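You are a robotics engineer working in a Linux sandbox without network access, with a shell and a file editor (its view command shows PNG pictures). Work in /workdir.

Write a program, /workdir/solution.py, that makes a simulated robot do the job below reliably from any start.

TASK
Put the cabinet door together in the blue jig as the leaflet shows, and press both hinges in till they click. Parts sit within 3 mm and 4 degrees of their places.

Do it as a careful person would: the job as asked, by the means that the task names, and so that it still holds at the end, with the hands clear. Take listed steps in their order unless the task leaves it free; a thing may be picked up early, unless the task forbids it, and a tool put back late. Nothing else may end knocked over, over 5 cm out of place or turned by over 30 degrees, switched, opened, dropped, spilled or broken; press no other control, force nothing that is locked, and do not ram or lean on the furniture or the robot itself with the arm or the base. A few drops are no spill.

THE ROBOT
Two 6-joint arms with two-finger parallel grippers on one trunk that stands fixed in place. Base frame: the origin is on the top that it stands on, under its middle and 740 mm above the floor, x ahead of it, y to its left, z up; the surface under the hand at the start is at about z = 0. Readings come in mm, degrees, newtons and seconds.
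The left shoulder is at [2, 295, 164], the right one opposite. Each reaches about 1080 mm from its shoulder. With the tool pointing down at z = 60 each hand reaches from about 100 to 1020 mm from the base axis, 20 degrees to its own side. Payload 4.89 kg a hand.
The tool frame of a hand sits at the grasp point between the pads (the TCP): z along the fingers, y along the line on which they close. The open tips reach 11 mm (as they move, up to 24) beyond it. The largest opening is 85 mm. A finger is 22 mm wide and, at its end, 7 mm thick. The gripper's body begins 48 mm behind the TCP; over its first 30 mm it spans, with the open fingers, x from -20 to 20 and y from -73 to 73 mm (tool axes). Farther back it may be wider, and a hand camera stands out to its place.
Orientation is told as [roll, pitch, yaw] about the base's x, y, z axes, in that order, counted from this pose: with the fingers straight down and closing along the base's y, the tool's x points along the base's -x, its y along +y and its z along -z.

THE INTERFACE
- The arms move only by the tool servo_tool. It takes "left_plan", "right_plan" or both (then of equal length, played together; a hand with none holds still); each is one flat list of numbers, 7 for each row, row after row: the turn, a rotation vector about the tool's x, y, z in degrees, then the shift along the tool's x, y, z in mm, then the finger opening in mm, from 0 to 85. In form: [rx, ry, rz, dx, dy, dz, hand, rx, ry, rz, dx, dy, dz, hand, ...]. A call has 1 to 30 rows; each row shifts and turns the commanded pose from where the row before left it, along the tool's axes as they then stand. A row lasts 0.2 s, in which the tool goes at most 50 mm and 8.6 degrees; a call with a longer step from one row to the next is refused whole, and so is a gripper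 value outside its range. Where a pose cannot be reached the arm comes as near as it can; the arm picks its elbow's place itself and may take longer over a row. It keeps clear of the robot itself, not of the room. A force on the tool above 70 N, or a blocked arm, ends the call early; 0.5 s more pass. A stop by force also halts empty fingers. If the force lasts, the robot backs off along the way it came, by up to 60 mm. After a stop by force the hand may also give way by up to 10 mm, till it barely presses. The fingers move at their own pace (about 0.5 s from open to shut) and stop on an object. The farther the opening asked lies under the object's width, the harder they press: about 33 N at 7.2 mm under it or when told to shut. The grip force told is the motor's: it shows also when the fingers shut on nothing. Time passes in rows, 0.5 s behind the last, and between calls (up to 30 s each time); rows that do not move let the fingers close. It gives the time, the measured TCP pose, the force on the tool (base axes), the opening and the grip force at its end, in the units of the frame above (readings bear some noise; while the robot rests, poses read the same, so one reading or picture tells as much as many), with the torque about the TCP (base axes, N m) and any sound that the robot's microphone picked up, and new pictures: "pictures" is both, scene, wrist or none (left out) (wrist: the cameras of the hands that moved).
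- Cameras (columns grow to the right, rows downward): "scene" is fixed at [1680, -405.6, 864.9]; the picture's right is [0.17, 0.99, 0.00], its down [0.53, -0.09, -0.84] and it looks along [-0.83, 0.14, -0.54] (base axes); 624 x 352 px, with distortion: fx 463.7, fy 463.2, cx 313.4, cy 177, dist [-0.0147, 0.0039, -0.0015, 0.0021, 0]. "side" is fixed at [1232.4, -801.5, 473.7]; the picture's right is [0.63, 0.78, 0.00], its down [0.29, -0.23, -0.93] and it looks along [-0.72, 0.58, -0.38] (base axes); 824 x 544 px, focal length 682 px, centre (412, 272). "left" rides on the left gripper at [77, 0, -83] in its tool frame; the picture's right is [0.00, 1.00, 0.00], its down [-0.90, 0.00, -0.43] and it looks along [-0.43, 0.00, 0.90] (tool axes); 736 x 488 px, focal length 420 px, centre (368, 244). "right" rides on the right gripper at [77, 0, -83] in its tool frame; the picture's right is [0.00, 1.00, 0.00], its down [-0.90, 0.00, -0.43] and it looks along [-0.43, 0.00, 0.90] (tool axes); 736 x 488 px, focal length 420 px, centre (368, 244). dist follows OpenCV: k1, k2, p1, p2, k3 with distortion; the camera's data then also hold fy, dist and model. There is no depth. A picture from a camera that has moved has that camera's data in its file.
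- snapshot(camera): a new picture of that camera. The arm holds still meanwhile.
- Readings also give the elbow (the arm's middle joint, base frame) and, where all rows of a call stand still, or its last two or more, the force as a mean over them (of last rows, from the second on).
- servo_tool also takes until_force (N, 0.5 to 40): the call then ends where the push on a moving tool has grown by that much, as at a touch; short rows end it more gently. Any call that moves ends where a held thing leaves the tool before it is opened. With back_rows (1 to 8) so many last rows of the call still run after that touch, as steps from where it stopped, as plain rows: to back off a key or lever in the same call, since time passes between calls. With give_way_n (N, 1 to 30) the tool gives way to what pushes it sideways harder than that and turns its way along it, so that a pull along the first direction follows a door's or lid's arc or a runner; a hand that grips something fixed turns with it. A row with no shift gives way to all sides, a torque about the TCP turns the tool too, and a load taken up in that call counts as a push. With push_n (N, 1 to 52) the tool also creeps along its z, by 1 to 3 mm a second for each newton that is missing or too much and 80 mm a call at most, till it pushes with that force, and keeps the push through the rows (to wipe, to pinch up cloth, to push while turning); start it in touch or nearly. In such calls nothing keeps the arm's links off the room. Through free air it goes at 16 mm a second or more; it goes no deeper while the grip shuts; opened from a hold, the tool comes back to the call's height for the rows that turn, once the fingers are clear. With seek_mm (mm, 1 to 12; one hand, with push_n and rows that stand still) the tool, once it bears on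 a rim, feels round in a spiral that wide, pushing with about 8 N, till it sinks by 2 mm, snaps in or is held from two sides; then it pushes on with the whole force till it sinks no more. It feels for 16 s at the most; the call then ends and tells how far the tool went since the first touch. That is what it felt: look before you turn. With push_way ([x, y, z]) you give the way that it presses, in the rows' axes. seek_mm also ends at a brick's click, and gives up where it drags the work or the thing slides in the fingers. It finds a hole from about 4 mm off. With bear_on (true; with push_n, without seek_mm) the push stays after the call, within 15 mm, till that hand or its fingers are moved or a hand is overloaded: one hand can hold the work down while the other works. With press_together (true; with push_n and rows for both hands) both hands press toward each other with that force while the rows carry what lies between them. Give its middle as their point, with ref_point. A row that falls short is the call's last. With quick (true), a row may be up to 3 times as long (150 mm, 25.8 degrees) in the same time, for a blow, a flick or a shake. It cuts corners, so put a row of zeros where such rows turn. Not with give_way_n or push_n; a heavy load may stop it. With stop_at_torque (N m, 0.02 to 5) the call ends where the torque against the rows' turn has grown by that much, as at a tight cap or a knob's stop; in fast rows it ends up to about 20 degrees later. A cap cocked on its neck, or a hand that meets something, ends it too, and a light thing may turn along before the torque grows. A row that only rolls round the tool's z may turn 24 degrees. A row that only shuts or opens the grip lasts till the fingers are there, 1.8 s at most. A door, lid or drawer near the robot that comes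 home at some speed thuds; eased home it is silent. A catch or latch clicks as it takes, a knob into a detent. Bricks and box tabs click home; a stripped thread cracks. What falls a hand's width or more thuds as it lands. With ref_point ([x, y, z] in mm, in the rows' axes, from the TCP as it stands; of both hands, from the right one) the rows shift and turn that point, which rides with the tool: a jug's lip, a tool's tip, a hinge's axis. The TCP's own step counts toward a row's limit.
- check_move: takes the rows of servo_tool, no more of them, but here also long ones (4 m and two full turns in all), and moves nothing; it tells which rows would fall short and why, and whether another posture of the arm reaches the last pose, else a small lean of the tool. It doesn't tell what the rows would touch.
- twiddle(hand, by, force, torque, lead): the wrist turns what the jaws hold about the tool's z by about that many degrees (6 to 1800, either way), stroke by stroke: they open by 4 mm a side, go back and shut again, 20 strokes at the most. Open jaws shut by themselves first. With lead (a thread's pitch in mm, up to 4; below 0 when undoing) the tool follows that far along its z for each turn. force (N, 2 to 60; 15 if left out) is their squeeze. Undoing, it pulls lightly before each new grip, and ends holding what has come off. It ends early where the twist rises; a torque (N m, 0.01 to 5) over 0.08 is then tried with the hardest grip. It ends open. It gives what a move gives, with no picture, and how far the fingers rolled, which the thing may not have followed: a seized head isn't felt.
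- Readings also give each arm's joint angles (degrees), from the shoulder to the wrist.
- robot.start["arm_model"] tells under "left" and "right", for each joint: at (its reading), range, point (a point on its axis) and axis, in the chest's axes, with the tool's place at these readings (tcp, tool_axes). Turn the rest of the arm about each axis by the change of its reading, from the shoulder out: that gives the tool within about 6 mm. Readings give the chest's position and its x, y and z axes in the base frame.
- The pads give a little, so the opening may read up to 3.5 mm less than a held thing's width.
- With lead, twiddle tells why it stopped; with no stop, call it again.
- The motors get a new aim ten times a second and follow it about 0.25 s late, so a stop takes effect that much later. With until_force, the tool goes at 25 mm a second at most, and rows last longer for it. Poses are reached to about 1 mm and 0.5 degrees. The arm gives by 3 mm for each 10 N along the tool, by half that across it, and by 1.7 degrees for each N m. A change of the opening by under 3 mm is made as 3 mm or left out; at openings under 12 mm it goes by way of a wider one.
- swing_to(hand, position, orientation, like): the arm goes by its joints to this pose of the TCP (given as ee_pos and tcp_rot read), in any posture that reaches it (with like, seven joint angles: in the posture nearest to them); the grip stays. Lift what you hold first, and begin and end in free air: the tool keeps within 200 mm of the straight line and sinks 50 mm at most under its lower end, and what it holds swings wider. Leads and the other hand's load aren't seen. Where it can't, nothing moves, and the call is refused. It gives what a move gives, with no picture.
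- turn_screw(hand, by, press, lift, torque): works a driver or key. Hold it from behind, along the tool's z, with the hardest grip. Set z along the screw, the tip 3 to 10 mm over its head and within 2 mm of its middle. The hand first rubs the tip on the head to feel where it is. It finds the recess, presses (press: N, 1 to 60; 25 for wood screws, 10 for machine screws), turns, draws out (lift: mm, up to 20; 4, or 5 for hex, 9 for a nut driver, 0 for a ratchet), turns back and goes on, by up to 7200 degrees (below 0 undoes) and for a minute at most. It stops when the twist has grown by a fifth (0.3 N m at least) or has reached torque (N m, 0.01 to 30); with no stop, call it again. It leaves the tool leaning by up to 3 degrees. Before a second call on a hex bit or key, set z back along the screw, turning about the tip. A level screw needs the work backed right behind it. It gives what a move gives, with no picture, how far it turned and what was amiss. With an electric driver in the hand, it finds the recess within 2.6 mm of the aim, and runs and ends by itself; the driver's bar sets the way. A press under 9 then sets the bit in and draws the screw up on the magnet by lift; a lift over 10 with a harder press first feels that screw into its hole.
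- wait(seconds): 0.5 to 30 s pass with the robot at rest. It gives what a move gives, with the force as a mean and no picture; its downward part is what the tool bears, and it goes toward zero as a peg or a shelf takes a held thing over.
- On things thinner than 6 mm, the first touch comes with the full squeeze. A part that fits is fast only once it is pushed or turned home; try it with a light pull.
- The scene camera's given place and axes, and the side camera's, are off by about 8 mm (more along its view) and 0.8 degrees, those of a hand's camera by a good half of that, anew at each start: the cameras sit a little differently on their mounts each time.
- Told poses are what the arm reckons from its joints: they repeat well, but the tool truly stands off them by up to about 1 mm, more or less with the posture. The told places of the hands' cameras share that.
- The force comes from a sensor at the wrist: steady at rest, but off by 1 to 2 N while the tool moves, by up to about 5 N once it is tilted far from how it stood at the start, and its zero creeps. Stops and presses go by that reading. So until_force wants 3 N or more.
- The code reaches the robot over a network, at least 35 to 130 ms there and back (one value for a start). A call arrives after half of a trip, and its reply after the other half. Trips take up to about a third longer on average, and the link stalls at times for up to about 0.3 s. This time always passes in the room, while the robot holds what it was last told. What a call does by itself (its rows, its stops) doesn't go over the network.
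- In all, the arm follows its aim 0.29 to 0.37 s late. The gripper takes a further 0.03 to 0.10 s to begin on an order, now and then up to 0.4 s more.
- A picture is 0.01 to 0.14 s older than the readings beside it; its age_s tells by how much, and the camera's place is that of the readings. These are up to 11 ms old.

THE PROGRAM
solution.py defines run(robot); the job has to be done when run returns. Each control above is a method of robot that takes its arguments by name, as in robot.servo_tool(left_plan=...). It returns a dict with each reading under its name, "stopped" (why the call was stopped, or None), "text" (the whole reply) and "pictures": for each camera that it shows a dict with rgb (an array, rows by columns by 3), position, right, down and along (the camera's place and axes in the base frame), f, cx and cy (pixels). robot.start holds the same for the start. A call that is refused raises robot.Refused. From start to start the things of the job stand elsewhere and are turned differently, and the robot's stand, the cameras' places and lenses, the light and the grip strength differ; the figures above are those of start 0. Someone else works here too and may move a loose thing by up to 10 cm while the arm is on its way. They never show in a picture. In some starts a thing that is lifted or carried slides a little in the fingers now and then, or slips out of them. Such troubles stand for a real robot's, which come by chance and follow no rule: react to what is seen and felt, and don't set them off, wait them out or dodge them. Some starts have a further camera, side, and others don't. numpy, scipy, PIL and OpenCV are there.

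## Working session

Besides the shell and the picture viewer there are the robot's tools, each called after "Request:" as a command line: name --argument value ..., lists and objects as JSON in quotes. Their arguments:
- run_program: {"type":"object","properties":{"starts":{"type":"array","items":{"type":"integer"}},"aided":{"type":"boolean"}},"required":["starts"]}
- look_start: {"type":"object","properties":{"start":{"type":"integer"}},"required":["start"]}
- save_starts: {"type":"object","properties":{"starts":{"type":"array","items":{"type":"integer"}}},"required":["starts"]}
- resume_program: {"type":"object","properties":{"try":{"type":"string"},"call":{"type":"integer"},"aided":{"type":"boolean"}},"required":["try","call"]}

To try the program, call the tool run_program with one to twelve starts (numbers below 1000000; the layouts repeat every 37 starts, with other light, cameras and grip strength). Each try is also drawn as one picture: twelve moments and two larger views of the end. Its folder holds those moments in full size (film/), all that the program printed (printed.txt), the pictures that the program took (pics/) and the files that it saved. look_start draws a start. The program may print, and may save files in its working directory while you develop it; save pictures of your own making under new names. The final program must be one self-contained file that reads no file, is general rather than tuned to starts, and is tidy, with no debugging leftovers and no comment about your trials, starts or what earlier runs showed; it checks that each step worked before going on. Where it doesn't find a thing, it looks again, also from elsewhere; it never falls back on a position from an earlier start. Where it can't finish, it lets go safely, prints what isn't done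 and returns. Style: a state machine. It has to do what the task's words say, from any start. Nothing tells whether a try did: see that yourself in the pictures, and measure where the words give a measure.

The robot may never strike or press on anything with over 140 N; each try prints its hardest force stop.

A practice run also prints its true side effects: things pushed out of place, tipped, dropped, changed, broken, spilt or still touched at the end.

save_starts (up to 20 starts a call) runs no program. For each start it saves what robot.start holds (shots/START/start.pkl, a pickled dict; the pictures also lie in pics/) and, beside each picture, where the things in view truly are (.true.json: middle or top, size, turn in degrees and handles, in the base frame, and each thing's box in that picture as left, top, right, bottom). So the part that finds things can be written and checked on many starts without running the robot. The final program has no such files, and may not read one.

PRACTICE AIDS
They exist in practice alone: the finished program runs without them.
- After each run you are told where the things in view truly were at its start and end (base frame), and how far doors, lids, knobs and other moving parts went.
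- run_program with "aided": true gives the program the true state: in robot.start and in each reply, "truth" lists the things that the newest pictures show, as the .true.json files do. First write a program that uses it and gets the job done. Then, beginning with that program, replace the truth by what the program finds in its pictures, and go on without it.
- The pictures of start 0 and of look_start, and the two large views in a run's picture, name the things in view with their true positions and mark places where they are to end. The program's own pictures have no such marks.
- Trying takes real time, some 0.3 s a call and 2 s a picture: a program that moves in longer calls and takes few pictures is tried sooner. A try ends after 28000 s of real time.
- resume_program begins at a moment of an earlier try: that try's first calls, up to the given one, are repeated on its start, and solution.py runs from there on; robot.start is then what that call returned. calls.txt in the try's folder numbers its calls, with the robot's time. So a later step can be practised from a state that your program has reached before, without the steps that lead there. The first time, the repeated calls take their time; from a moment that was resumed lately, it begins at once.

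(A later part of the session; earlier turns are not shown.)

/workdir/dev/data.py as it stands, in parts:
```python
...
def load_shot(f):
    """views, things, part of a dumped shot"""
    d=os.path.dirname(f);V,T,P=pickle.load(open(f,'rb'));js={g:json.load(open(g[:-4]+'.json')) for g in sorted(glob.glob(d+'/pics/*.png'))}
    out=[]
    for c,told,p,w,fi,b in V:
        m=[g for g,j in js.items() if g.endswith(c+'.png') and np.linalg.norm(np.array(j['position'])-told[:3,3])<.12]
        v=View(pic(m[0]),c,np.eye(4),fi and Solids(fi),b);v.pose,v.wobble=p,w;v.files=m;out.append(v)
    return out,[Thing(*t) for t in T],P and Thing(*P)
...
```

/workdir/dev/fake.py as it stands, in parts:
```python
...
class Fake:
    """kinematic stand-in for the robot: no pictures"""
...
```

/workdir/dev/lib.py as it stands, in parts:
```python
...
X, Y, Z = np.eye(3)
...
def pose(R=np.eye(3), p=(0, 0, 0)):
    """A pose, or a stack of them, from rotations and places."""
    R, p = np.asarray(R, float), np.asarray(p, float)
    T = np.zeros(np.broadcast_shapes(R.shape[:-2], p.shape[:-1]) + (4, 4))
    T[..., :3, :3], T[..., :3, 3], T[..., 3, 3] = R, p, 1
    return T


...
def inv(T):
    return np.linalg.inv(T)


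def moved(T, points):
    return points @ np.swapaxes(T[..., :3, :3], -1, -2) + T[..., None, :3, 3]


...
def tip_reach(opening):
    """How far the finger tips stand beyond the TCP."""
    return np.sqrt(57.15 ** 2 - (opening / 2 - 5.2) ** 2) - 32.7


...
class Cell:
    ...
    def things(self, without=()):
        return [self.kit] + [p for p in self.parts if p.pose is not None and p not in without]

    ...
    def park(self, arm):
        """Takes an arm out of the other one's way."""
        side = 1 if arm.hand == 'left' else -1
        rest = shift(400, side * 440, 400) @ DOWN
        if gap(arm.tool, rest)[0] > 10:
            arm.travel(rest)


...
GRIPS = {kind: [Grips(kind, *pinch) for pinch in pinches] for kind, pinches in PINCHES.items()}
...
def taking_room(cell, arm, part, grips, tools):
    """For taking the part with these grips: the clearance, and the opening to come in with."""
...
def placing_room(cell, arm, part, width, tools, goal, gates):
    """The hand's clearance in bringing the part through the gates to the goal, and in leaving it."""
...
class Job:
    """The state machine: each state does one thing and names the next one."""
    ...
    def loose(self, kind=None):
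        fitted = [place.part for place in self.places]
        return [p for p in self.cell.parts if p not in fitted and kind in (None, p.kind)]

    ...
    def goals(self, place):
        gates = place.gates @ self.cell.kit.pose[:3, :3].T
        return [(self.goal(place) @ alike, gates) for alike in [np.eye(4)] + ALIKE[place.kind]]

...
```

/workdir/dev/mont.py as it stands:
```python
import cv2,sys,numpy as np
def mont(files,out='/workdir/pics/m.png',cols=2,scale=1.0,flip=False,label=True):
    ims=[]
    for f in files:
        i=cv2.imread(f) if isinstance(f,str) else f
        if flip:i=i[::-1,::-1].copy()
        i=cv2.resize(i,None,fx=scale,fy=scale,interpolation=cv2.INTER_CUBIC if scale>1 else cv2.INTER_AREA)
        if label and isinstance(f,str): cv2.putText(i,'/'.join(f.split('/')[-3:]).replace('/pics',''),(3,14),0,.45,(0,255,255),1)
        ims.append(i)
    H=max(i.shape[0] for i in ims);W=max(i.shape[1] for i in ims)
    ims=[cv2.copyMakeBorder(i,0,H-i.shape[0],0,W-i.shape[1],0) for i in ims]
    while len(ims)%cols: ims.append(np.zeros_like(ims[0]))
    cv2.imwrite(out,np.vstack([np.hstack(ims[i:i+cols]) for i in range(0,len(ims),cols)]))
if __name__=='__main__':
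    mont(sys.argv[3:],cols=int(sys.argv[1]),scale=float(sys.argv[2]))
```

```bash
cd /workdir/runs/010_start1; head -62 printed.txt | cut -c1-190 | grep -v "^right\|^chest"; ls *.jpg; python3 ../../dev/mont.py 1 0.8 d02*.jpg d07*.jpg d14*.jpg
```

```text
STATE survey 0.00
kit [ 533.01 -186.77    0.26    0.03   -0.04  135.03] 0.86 [array([-0.66, -1.8 ,  0.13, -0.19, -0.16, -0.3 ]), array([ 4.17,  2.57, -3.17,  0.15, -0.07, -0.17])]
bores -99.43
bores -9.43
bores -62.18
bores 60.38
kit [ 533.07 -186.74    0.08    0.04   -0.07  135.03] 0.89 [array([-0.86, -2.08,  0.22, -0.23, -0.15, -0.31]), array([ 4.23,  2.58, -2.87,  0.15, -0.07, -0.18])]
   panel [295.1  40.2  73.9] x [-1. -0. -0.] up [-0. -0.  1.] sup 0.96 887 cover 0.96
   plain stile [ -0.1 -58.   40.4] x [-1. -0.  0.] up [ 0. -0.  1.] sup 0.95 1453 cover 1.00
   bored stile [  -0.  -124.5   40.9] x [ 1.  0. -0.] up [-0.  0.  1.] sup 0.94 1108 cover 0
   rail [-223.    30.1   23.7] x [-1.   -0.07 -0.06] up [-0.06  1.   -0.  ] sup 0.90 904 cover 1.00
   rail [-338.   -11.1   22.5] x [ 0.37  0.93 -0.01] up [-0.01  1.   -0.  ] sup 0.91 1050 cover 1.00
   hinge [235.1 -23.5  25.1] x [-0.26 -0.96  0.08] up [0.08 0.02 1.  ] sup 0.86 1515 cover 0.98
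   hinge [ 313.6 -179.1   14.7] x [0.14 0.97 0.2 ] up [0.2  0.03 0.98] sup 0.88 1254 cover 0.95
STATE choose 43.10
choose plain stile [[0.]] [ 0.  40.  52.5]
STATE locate 43.10
   plain stile [  0.2 -57.9  39.9] x [-1.  0. -0.] up [-0. -0.  1.] sup 0.85 624 cover 1.00
STATE take 82.80
plan 78 4.30 43.00 [-0.    0.   29.79] [ 0.  0. -1.] [-1.  0. -0.]
still 0.87 216.00 1.00 [ 0.    0.43  1.19 -0.25 -0.09  0.06]
still 0.93 143.33 1.00 [-0.    0.57  0.95  0.01  0.07 -0.01]
gripped 18.70 [-0.1  0.3  1.3] [-0.05 -0.13 -0.54 -0.2   0.12 -0.03]
lifted 18.70 [ 0.5  0.6 -2.4]
STATE carry 103.10
STATE line_up 116.60
measured [ 1.86  0.55  0.64 -0.49 -0.35 -0.  ] sup 0.96 318.85 [array([ 0.39, -0.73,  0.04,  0.06,  0.05,  0.03]), array([-0.15,  0.05, -0.11, -0.01,  0.02, -0.  ])]
gate 0 [  0.24 -24.13 128.04   0.24   0.08   0.13]
measured [ 0.23  0.32  0.13  0.23  0.05 -0.  ] sup 0.96 448.23 [array([ 0.61, -0.15, -0.1 ,  0.01,  0.06,  0.04]), array([ 0.05,  0.06, -0.13, -0.  ,  0.03,  0.01])]
gate 1 [ -0.21  -3.   106.88   0.07  -0.07   0.03]
measured [-0.05 -0.27  0.23  0.2  -0.02 -0.01] sup 0.96 726.17 [array([ 0.44, -0.55, -0.01,  0.03,  0.05,  0.02]), array([-0.18,  0.12, -0.22, -0.01, -0.01,  0.  ]), array([-0.08,  0.09, -0.
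gate 2 [ 0.09 -0.62 33.2  -0.03  0.31  0.02]
STATE insert 161.40
mouth [ 0.16 -0.69 29.6  -0.03  0.31  0.02]
push 7 [-0.11 -0.03  0.4  -0.03  0.11  0.02] [-0.28  0.42  1.  ] stopped in row 24 (right hand): the force on the tool changed by as much as was asked; the commanded pose now lies on the row
push 12 [ 0.08 -0.03  0.21 -0.03  0.01  0.02] [-0.28  0.14  1.  ] stopped in row 5 (right hand): the force on the tool changed by as much as was asked; the commanded pose now lies on the row
push 18 [ 0.01 -0.1   0.01 -0.03  0.01  0.02] [ 1.78  3.03 14.7 ] None None 18.70
push 24 [-0.13 -0.18 -1.81 -0.03  0.41 -0.08] [ 4.34  6.41 26.5 ] None None 18.70
ght_gripper_force: 25.8
measured [-0.01 -0.22  1.47 -0.09 -0.61 -0.02] sup 0.90 407.67 [array([-0.04, -0.05,  0.01,  0.01,  0.  ,  0.01]), array([ 0.05,  0.06, -0.13, -0.  ,  0.03,  0.  ])]
seated [-0.13 -0.4  -0.34 -0.12 -0.2  -0.1 ]
STATE release 182.60
released [-0.03 -0.28 -0.01 -0.28 -0.02 -0.02] 0.90
STATE choose 188.90
choose rail [[-1.7  -2.52]
 [-3.24 -0.82]] [121.6  40.  134. ]
STATE locate 197.60
   rail [-338.4  -11.    22.4] x [ 0.37  0.93 -0.  ] up [-0.  1.  0.] sup 0.80 801 cover 1.00
STATE take 211.00
plan 24 3.83 81.00 [  0.    11.98 -10.  ] [ 0. -1.  0.] [ 0. -0. -1.]
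still 0.87 310.54 1.00 [-0.    0.28 -0.46  0.41  0.04 -0.19]
still 0.81 236.27 1.00 [ 0.18  0.3  -0.27  0.16  0.03  0.1 ]
gripped 56.90 [0.2 0.5 0. ] [0.07 0.12 0.64 0.18 0.03 0.37]
lifted 56.90 [ 0.7 -0.1 -0.5]
STATE carry 232.80
STATE line_up 243.50
measured [ 1.08 -0.77 -0.84  0.3  -0.13  0.4 ] sup 0.82 518.16 [array([ 0.2 , -0.22, -0.15,  0.02,  0.03,  0.01]), array([-0.18, -0.42,  0.17,  0.02, -0.01,  0.  ])]
d01_survey.jpg
d02_locate.jpg
d03_still.jpg
d04_still.jpg
d05_measure.jpg
d06_measure.jpg
d07_measure.jpg
d08_measure.jpg
d09_released.jpg
d10_locate.jpg
d11_still.jpg
d12_still.jpg
d13_measure.jpg
d14_measure.jpg
d15_measure.jpg
d16_released.jpg
d17_locate.jpg
```

View /workdir/pics/m.png

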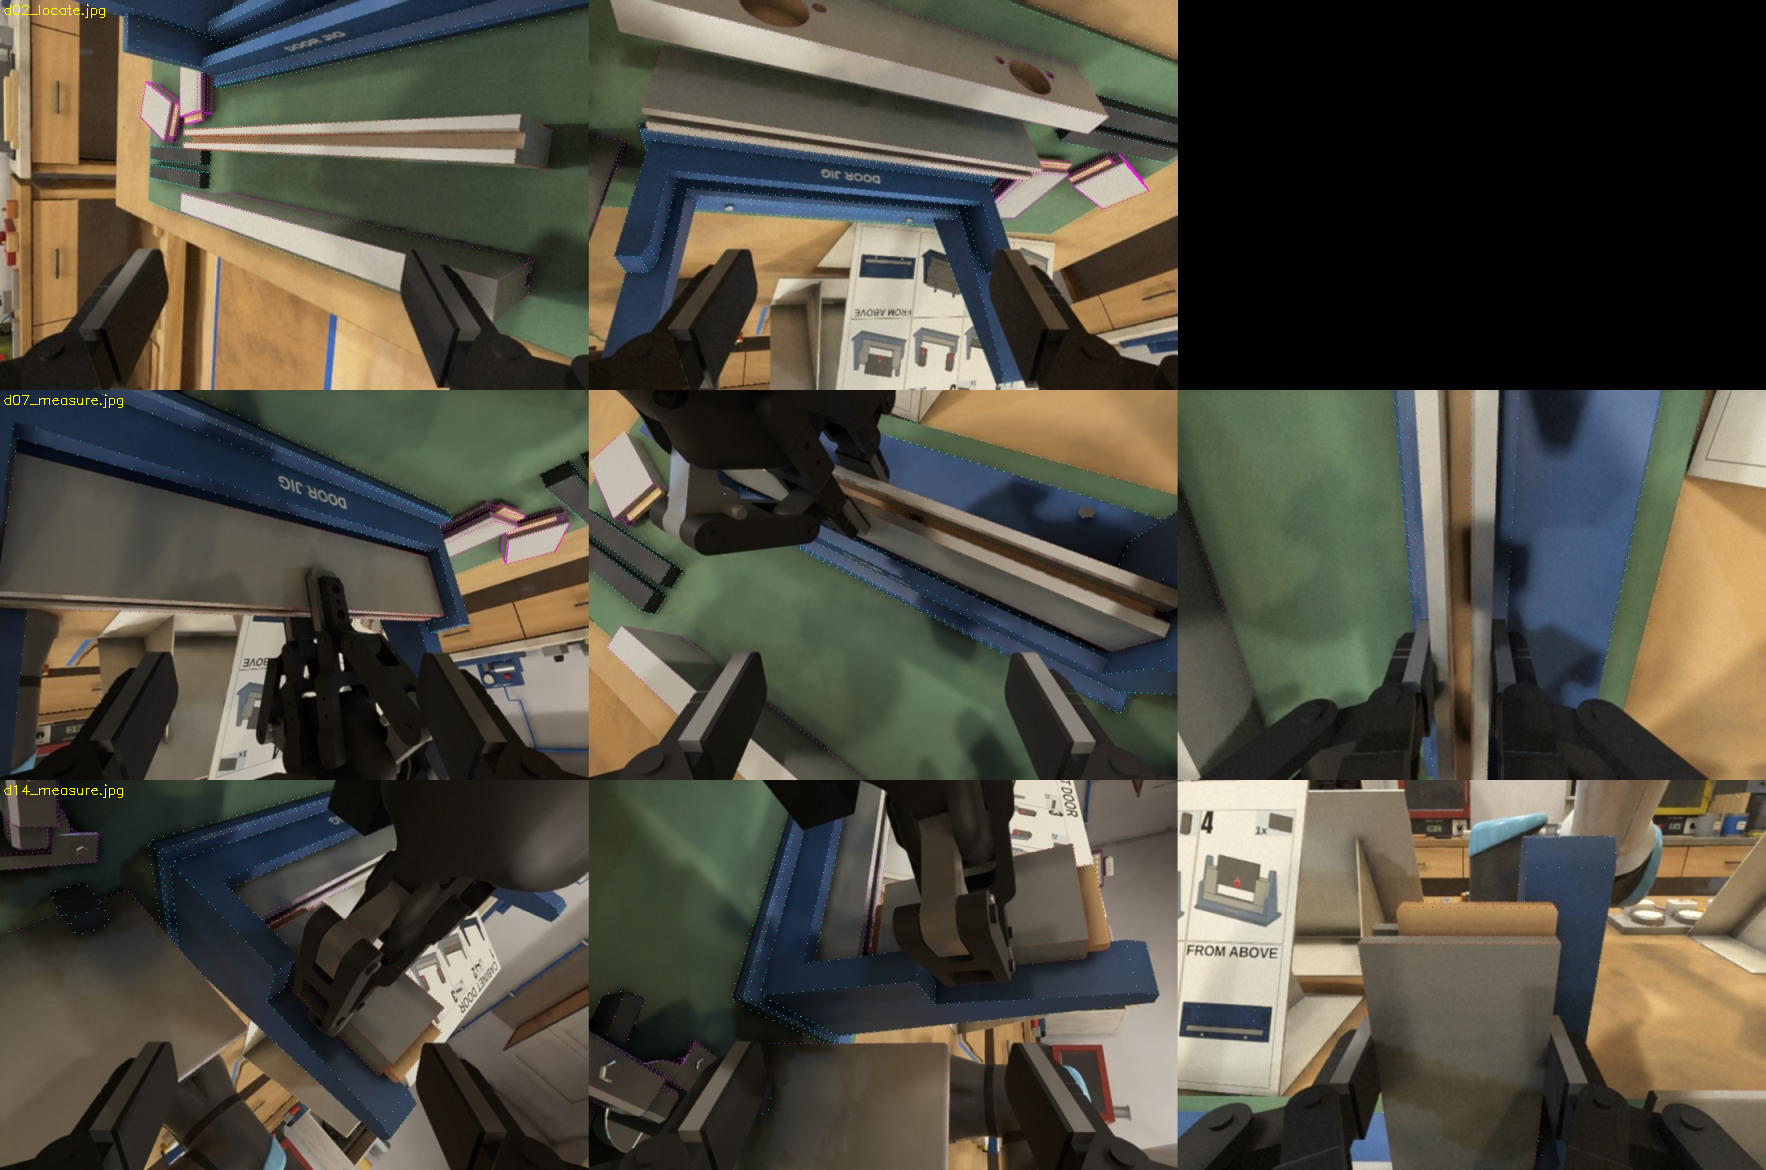

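```bash
cd /workdir/dev; cat >> data.py <<'E'
from fake import Fake
def job_from(s,things):
    """a job on the kinematic fake with these things known"""
    j=Job(Fake(s,S));c=j.cell;c.kit.pose=things[0].pose;c.parts=list(things[1:]);c.park(j.watcher)
    for pl in j.places:
        for p in c.parts:
            if p.kind==pl.kind and np.linalg.norm((inv(c.kit.pose)@p.pose)[:3,3]-pl.pose[:3,3])<6: pl.part=p
    return j
E
cat > p1.py <<'E'
from data import *
V,T,P=load_shot('/workdir/runs/010_start1/d17_locate.pkl');j=job_from(1,T);c=j.cell;part=j.loose('rail')[0];Ki=inv(c.kit.pose)
for g in GRIPS['rail']:
    t0=time.time();tk,op=taking_room(c,j.worker,part,g,g.tools);print(g.axis,(tk>0).sum(),time.time()-t0)
    for i in np.flatnonzero(tk>0): U=Ki@part.pose@g.tools[i];print('  tip',moved(g.tools[i],tip_reach(57)*Z[None])[0],'z',U[:3,2],'x',U[:3,0],tk[i].round(1),op[i],g.quality[i].round(2))
    for pl in j.rails:
        for goal,gates in j.goals(pl):
            r=placing_room(c,j.worker,part,g.width,g.tools,goal,gates);print('place',(r>=.5).sum())
    if g.axis==0:
        goal,gates=j.goals(j.rails[0])[0];r=placing_room(c,j.worker,part,g.width,g.tools,goal,gates)
        import collections;print(collections.Counter((tuple((Ki@goal@t)[:3,2].round(2).tolist()),int(np.sign((Ki@goal@t)[2,0]-(Ki@goal@t)[1,0]*-1))) for t in g.tools[r>=.5]))
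E
python3 p1.py | cut -c1-900 | tail -60
```

```text
0 22 0.9080619812011719
  tip [  0.   -5.5 -34. ] z [ 0.04  0.26 -0.96] x [ 0.08 -0.96 -0.26] 6.0 81.0 0.48
  tip [  0.   -5.5 -34. ] z [ 0.04  0.26 -0.96] x [-0.08  0.96  0.26] 6.0 81.0 0.48
  tip [  0.   -5.5 -26. ] z [ 0.04  0.26 -0.96] x [ 0.08 -0.96 -0.26] 4.6 81.0 0.7
  tip [  0.   -5.5 -26. ] z [ 0.04  0.26 -0.96] x [-0.08  0.96  0.26] 4.6 81.0 0.7
  tip [  0.   0. -34.] z [-0.01  0.71 -0.71] x [ 0.09 -0.7  -0.71] 7.3 81.0 -0.7
  tip [  0.   0. -34.] z [ 0.01  0.5  -0.87] x [ 0.09 -0.86 -0.5 ] 9.4 81.0 -0.15
  tip [  0.   0. -34.] z [ 0.04  0.26 -0.96] x [ 0.08 -0.96 -0.26] 10.5 81.0 0.36
  tip [  0.   0. -34.] z [-0.01  0.71 -0.71] x [-0.09  0.7   0.71] 7.3 81.0 -0.7
  tip [  0.   0. -34.] z [ 0.01  0.5  -0.87] x [-0.09  0.86  0.5 ] 9.4 81.0 -0.15
  tip [  0.   0. -34.] z [ 0.04  0.26 -0.96] x [-0.08  0.96  0.26] 10.5 81.0 0.36
  tip [  0.   0. -26.] z [ 0.01  0.5  -0.87] x [ 0.09 -0.86 -0.5 ] 5.8 81.0 0.08
  tip [  0.   0. -26.] z [ 0.04  0.26 -0.96] x [ 0.08 -0.96 -0.26] 4.7 81.0 0.59
  tip [  0.   0. -26.] z [-0.01  0.71 -0.71] x [-0.09  0.7   0.71] 7.3 81.0 -0.43
  tip [  0.   0. -26.] z [ 0.01  0.5  -0.87] x [-0.09  0.86  0.5 ] 5.8 81.0 0.08
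  tip [  0.   0. -26.] z [ 0.04  0.26 -0.96] x [-0.08  0.96  0.26] 4.7 81.0 0.59
  tip [  0.   0. -18.] z [ 0.01  0.5  -0.87] x [ 0.09 -0.86 -0.5 ] 3.6 73.0 0.3
  tip [  0.   0. -18.] z [-0.01  0.71 -0.71] x [-0.09  0.7   0.71] 4.3 81.0 -0.2
  tip [  0.   0. -18.] z [ 0.01  0.5  -0.87] x [-0.09  0.86  0.5 ] 3.6 73.0 0.3
  tip [  0.   0. -10.] z [ 0.01  0.5  -0.87] x [ 0.09 -0.86 -0.5 ] 3.0 73.0 0.52
  tip [  0.   0. -10.] z [-0.01  0.71 -0.71] x [-0.09  0.7   0.71] 3.2 73.0 0.02
  tip [  0.   0. -10.] z [ 0.01  0.5  -0.87] x [-0.09  0.86  0.5 ] 3.0 73.0 0.52
  tip [0. 0. 0.] z [-0.01  0.71 -0.71] x [-0.09  0.7   0.71] 2.7 73.0 0.29
place 60
place 60
place 0
place 0
Counter({((0.0, 0.5, -0.87), -1): 10, ((0.0, 0.5, -0.87), 1): 10, ((0.0, 0.26, -0.97), -1): 7, ((0.0, 0.26, -0.97), 1): 7, ((0.0, 0.97, -0.26), -1): 6, ((0.0, 0.87, -0.5), -1): 5, ((0.0, 0.71, -0.71), -1): 5, ((0.0, 0.87, -0.5), 1): 5, ((0.0, 0.71, -0.71), 1): 5})
1 0 0.1320962905883789
place 60
place 60
place 0
place 0
```

```bash
cd /workdir; wc -l src/* dev/*.py; cat dev/b.sh; cat src/p1_geom.py src/p2_shapes.py
```

```text
   186 src/p1_geom.py
    72 src/p2_shapes.py
   202 src/p3_robot.py
   249 src/p4_vision.py
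   200 src/p4b_search.py
   216 src/p5_arm.py
   122 src/p6_grasp.py
   285 src/p7_job.py
    40 dev/base.py
    63 dev/bk.py
    13 dev/c1.py
    12 dev/c2.py
    12 dev/c3.py
    13 dev/c4.py
    12 dev/c5.py
    13 dev/c6.py
    12 dev/c7.py
    54 dev/data.py
    24 dev/dbg.py
    24 dev/e1.py
    38 dev/e2.py
    44 dev/e3.py
    29 dev/fake.py
    23 dev/kin0.py
  1532 dev/lib.py
    28 dev/m1.py
    11 dev/m1b.py
    23 dev/m2.py
    37 dev/m3.py
    22 dev/m4.py
    95 dev/meas.py
    15 dev/mont.py
    11 dev/p1.py
    20 dev/t1.py
    21 dev/t2.py
  3773 total
cd /workdir; cat src/p1_geom.py src/p2_shapes.py src/p3_robot.py src/p4_vision.py src/p4b_search.py src/p5_arm.py src/p6_grasp.py $(ls src/p7*.py 2>/dev/null) > dev/lib.py
cat dev/lib.py "$@" > solution.py
"""Assembles the cabinet door in the blue jig and presses both hinges in.

Lengths are in mm, angles in degrees, forces in N; a pose is a 4x4 matrix.
The kit's frame lies under the middle of the green board: x along the jig,
y toward the jig's back, z up.  One hand works while the other one watches.
"""
import itertools

import cv2
import numpy as np
from scipy.spatial import ConvexHull, cKDTree
from scipy.spatial.transform import Rotation

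RNG = np.random.default_rng(1)
X, Y, Z = np.eye(3)


# ---------------------------------------------------------------- geometry

def unit(v):
    v = np.asarray(v, float)
    return v / np.maximum(np.linalg.norm(v, axis=-1, keepdims=True), 1e-12)


def pose(R=np.eye(3), p=(0, 0, 0)):
    """A pose, or a stack of them, from rotations and places."""
    R, p = np.asarray(R, float), np.asarray(p, float)
    T = np.zeros(np.broadcast_shapes(R.shape[:-2], p.shape[:-1]) + (4, 4))
    T[..., :3, :3], T[..., :3, 3], T[..., 3, 3] = R, p, 1
    return T


def shift(*p):
    return pose(p=p[0] if len(p) == 1 else p)


def turn(axis, angle):
    vector = np.multiply.outer(np.asarray(angle, float), unit(axis))
    return pose(Rotation.from_rotvec(vector, degrees=True).as_matrix())


def axes(z, x, p=(0, 0, 0)):
    """The pose with this z axis whose x axis comes nearest to x."""
    z = unit(z)
    y = unit(np.cross(z, x))
    return pose(np.stack([np.cross(y, z), y, z], -1), p)


def inv(T):
    return np.linalg.inv(T)


def moved(T, points):
    return points @ np.swapaxes(T[..., :3, :3], -1, -2) + T[..., None, :3, 3]


def from_step(step):
    """The pose of a step: a shift and a rotation vector."""
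    step = np.asarray(step, float)
    return pose(Rotation.from_rotvec(step[..., 3:], degrees=True).as_matrix(), step[..., :3])


def to_step(T):
    return np.concatenate([T[..., :3, 3], Rotation.from_matrix(T[..., :3, :3]).as_rotvec(degrees=True)], -1)


def gap(A, B):
    """The distance and the angle between two poses."""
    step = to_step(inv(A) @ B)
    return np.linalg.norm(step[..., :3], axis=-1), np.linalg.norm(step[..., 3:], axis=-1)


def between(A, B, shares):
    return A @ from_step(np.multiply.outer(shares, to_step(inv(A) @ B)))


def box(x, y, z):
    return np.array(list(itertools.product(x, y, z)), float)


def prism(axis, span, outline):
    return np.array([np.insert(np.array(p, float), axis, s) for s in span for p in outline])


def ring(x, y, radius, count=24):
    a = (np.arange(count) + 0.5) * 2 * np.pi / count
    return np.c_[x + radius * np.cos(a), y + radius * np.sin(a)]


def spaced(a, b, step):
    """Points along the line from a to b."""
    n = max(1, int(round(np.linalg.norm(np.subtract(b, a)) / step)))
    return a + np.outer((np.arange(n) + 0.5) / n, np.subtract(b, a))


class Solids:
    """A union of convex solids, each given by the planes of its faces."""

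    def __init__(self, faces):
        self.faces = list(faces)
        self.planes = np.vstack(self.faces)
        self.first = np.cumsum([0] + [len(f) for f in self.faces[:-1]])

    @classmethod
    def around(cls, clouds):
        return cls(np.unique(ConvexHull(c).equations.round(5), axis=0) for c in clouds)

    def at(self, T):
        back = inv(T)
        return Solids(f @ back for f in self.faces)

    def __add__(self, other):
        return Solids(self.faces + other.faces)

    def near(self, points, reach):
        """Only the solids that come within reach of the points."""
        close = [f for f in self.faces if (points @ f[:, :3].T + f[:, 3]).max(1).min() < reach]
        return Solids(close or self.faces[:1])

    def distance(self, points):
        """How far the points lie outside (at least), or inside if negative."""
        flat = points.reshape(-1, 3).astype(np.float32).T
        least = np.full(flat.shape[1], np.inf, np.float32)
        for f in self.faces:
            f = f.astype(np.float32)
            np.minimum(least, (f[:, :3] @ flat + f[:, 3:]).max(0), out=least)
        return least.reshape(points.shape[:-1])

    def hit(self, origin, rays, grown=0.0):
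        """Per ray: the share of its length at which it enters a solid, and which solid."""
        rays = rays.astype(np.float32).T
        nearest = np.full(rays.shape[1], np.inf, np.float32)
        which = np.full(rays.shape[1], -1)
        for i, f in enumerate(self.faces):
            slope = f[:, :3].astype(np.float32) @ rays
            slope[slope == 0] = 1e-9
            t = (grown - f[:, :3] @ origin - f[:, 3]).astype(np.float32)[:, None] / slope
            enter = np.where(slope < 0, t, 0).max(0)
            met = (enter < np.where(slope > 0, t, np.inf).min(0)) & (enter < nearest)
            nearest[met], which[met] = enter[met], i
        return nearest, which


class Shape:
    """A thing's solids, with points on its edges and on its faces.

    marks are outlines that show on a face: (corner points, the face's normal).
    """

    def __init__(self, clouds, step, marks=()):
        self.solids = Solids.around(clouds)
        self.corners = np.vstack(clouds)
        rows = []
        for cloud in clouds:
            hull = ConvexHull(cloud)
            normals = hull.equations[:, :3]
            for i, k in itertools.product(range(len(normals)), range(3)):
                j = hull.neighbors[i, k]
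                if j > i and normals[i] @ normals[j] < 0.95:
                    a, b = cloud[np.delete(hull.simplices[i], k)]
                    rows += [(p, unit(b - a), normals[i], normals[j]) for p in spaced(a, b, step)]
        rows = np.array(rows)
        a = np.arange(24)[:, None] * np.pi / 12 + 0.1
        across = np.cross(rows[:, 1], rows[:, 2])
        around = rows[:, None, 0] + 0.1 * (rows[:, None, 2] * np.cos(a) + across[:, None] * np.sin(a))
        filled = (self.solids.distance(around) < 0).mean(1)
        rows = list(rows[(abs(filled - 0.5) > 0.02) & (filled < 0.9)])
        for outline, normal in marks:
            for a, b in zip(outline, np.roll(outline, 1, 0)):
                rows += [(p, unit(b - a), normal, normal) for p in spaced(a, b, step)]
        rows = np.array(rows, float)
        self.edges, self.tangents, self.sides = rows[:, 0], rows[:, 1], rows[:, 2:]
        self.skin, self.normals = self._cover(clouds)
        self.middle = (self.corners.min(0) + self.corners.max(0)) / 2
        self.outline = RNG.permutation(len(rows))
        self.step, self.weights = step, np.ones(len(rows))

    def _cover(self, clouds, count=600):
        hulls = [ConvexHull(c) for c in clouds]
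        triangles = np.vstack([h.points[h.simplices] for h in hulls])
        normals = np.vstack([h.equations[:, :3] for h in hulls])
        area = np.linalg.norm(np.cross(*(triangles[:, 1:] - triangles[:, :1]).swapaxes(0, 1)), axis=1)
        pick = RNG.choice(len(area), count, p=area / area.sum())
        points = np.einsum('nk,nkj->nj', RNG.dirichlet([1, 1, 1], count), triangles[pick])
        outer = self.solids.distance(points + 0.3 * normals[pick]) > 0
        return points[outer], normals[pick][outer]


# ---------------------------------------------------------------- the kit

SIDES = (-1, 1)
DOOR_Y = 40.0            # the door's middle plane in the jig
SLOT_Z = 24.0            # the floor of the jig's slot
BORE_X, BORE_Z = 85.0, 6.0
PANEL_CLIPS = shift(295, DOOR_Y, 73.5)


def kit_solids():
    """The board, the jig, and the dark holders on the board: hinge holder, rail rack, panel clips."""
    y = DOOR_Y
    board = [box((-410, 410), (-160, 160), (0, 12))]
    jig = [np.vstack([box((-175, 175), (8, 133), (12, 22.5)), box((-173.5, 173.5), (9.5, 131.5), (SLOT_Z,))])]
    holders = [box((195, 365), (-140, -84.5), (12, 26)), box((195, 365), (-52.5, -44.5), (12, 28))]
    for s in SIDES:
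        jig += [prism(0, (-168.5, 168.5), [(y + s * 9.9, SLOT_Z), (y + s * 22, SLOT_Z), (y + s * 22, 52.3),
                                           (y + s * 12.9, 52.3), (y + s * 9.9, 46)]),
                prism(1, (y - 22, y + 9.9), [(s * 150.5, SLOT_Z), (s * 168.5, SLOT_Z), (s * 168.5, 124.2),
                                             (s * 154.5, 124.2), (s * 150.5, 116)]),
                prism(0, (s * 141, s * 168.5), [(y + 9.9, SLOT_Z), (110, SLOT_Z), (64, 226.4),
                                                (y + 13.9, 226.4), (y + 9.9, 218)])]
        holders += [box((-365, -195), (-90 + s * 4.5, -90 + s * 25), (12, 26.3))]
        holders += [box((x - 9, x + 9), (y + s * 3.5, y + s * 17.5), (12, 34)) for x in (225, 365)]
    return board, jig, holders


def stile_shape(groove, bored):
    """x runs along it, y through it; the groove lies toward z times groove."""
    clouds = [box((-150, 150), (-9.5, 9.5), (-28.5 * groove, 19 * groove))]
    clouds += [box((-150, 150), (s * 3.4, s * 9.5), (19 * groove, 28.5 * groove)) for s in SIDES]
    marks = []
    for s in SIDES if bored else ():
        holes = [ring(s * BORE_X, BORE_Z, 17.5)] + [ring(s * BORE_X + d, BORE_Z - 9.5, 4, 8) for d in (-22.5, 22.5)]
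        marks += [(prism(1, (-9.5,), hole), -Y) for hole in holes]
    shape = Shape(clouds, 4, marks)
    shape.weights[(shape.sides[:, 0] == shape.sides[:, 1]).all(1)] = 3
    return shape


def rail_shape():
    """z runs along it, y through it; the groove lies toward -x."""
    clouds = [box((-19, 28.5), (-9.5, 9.5), (-53, 53))]
    for s in SIDES:
        clouds += [box((-28.5, -19), (s * 3.4, s * 9.5), (-53, 53)),
                   box((-19, 28.4), (-3, 3), (s * 53, s * 61.6))]
    shape = Shape(clouds, 2.5)
    # The tenons' ends tell on which side the groove lies.
    shape.weights[(abs(shape.edges[:, 2]) > 53.5) & (abs(shape.edges[:, 0]) > 18.5)] = 5
    return shape


def hinge_shape():
    """The origin is the cup's middle under the flange; x runs along the arm, z out of the door."""
    clouds = [prism(2, (-11.5, 0), ring(0, 0, 17, 20)),
              prism(2, (0, 1.2), ring(0, 0, 18.3, 24)),
              box((-17.8, -1.4), (-31, 31), (0, 1.2)),
              box((-0.3, 13), (-5, 5), (1.2, 11.3)),
              np.vstack([box((12.6, 63.6), (-7.9, 7.9), (2.5, 14.5)), box((13.8, 62.6), (-6.2, 6.2), (17,))])]
    clouds += [prism(2, (-11, 0), ring(-9.5, s * 22.5, 3.7, 8)) for s in SIDES]
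    patch = prism(2, (1.2,), [(-10, -10), (-10, 10), (14, 10), (14, -10)])
    return Shape(clouds, 2, [(patch, Z)])


KIT = Shape(sum(kit_solids(), []), 7)
KIT_COLOURS = np.repeat(np.arange(3), [len(group) for group in kit_solids()])
SHAPES = {'plain stile': stile_shape(1, False), 'bored stile': stile_shape(-1, True), 'rail': rail_shape(),
          'panel': Shape([box((-101.5, 101.5), (-2.8, 2.8), (-61.5, 61.5))], 4), 'hinge': hinge_shape()}
TABLE = Solids([np.array([[0, 0, 1.0, 0], [0, -1, 0, -215]])])
LEAFLET_SPACE = Solids.around([prism(0, (-620, 10), [(160, 0), (290, 270), (640, 270), (640, 0)])])
```

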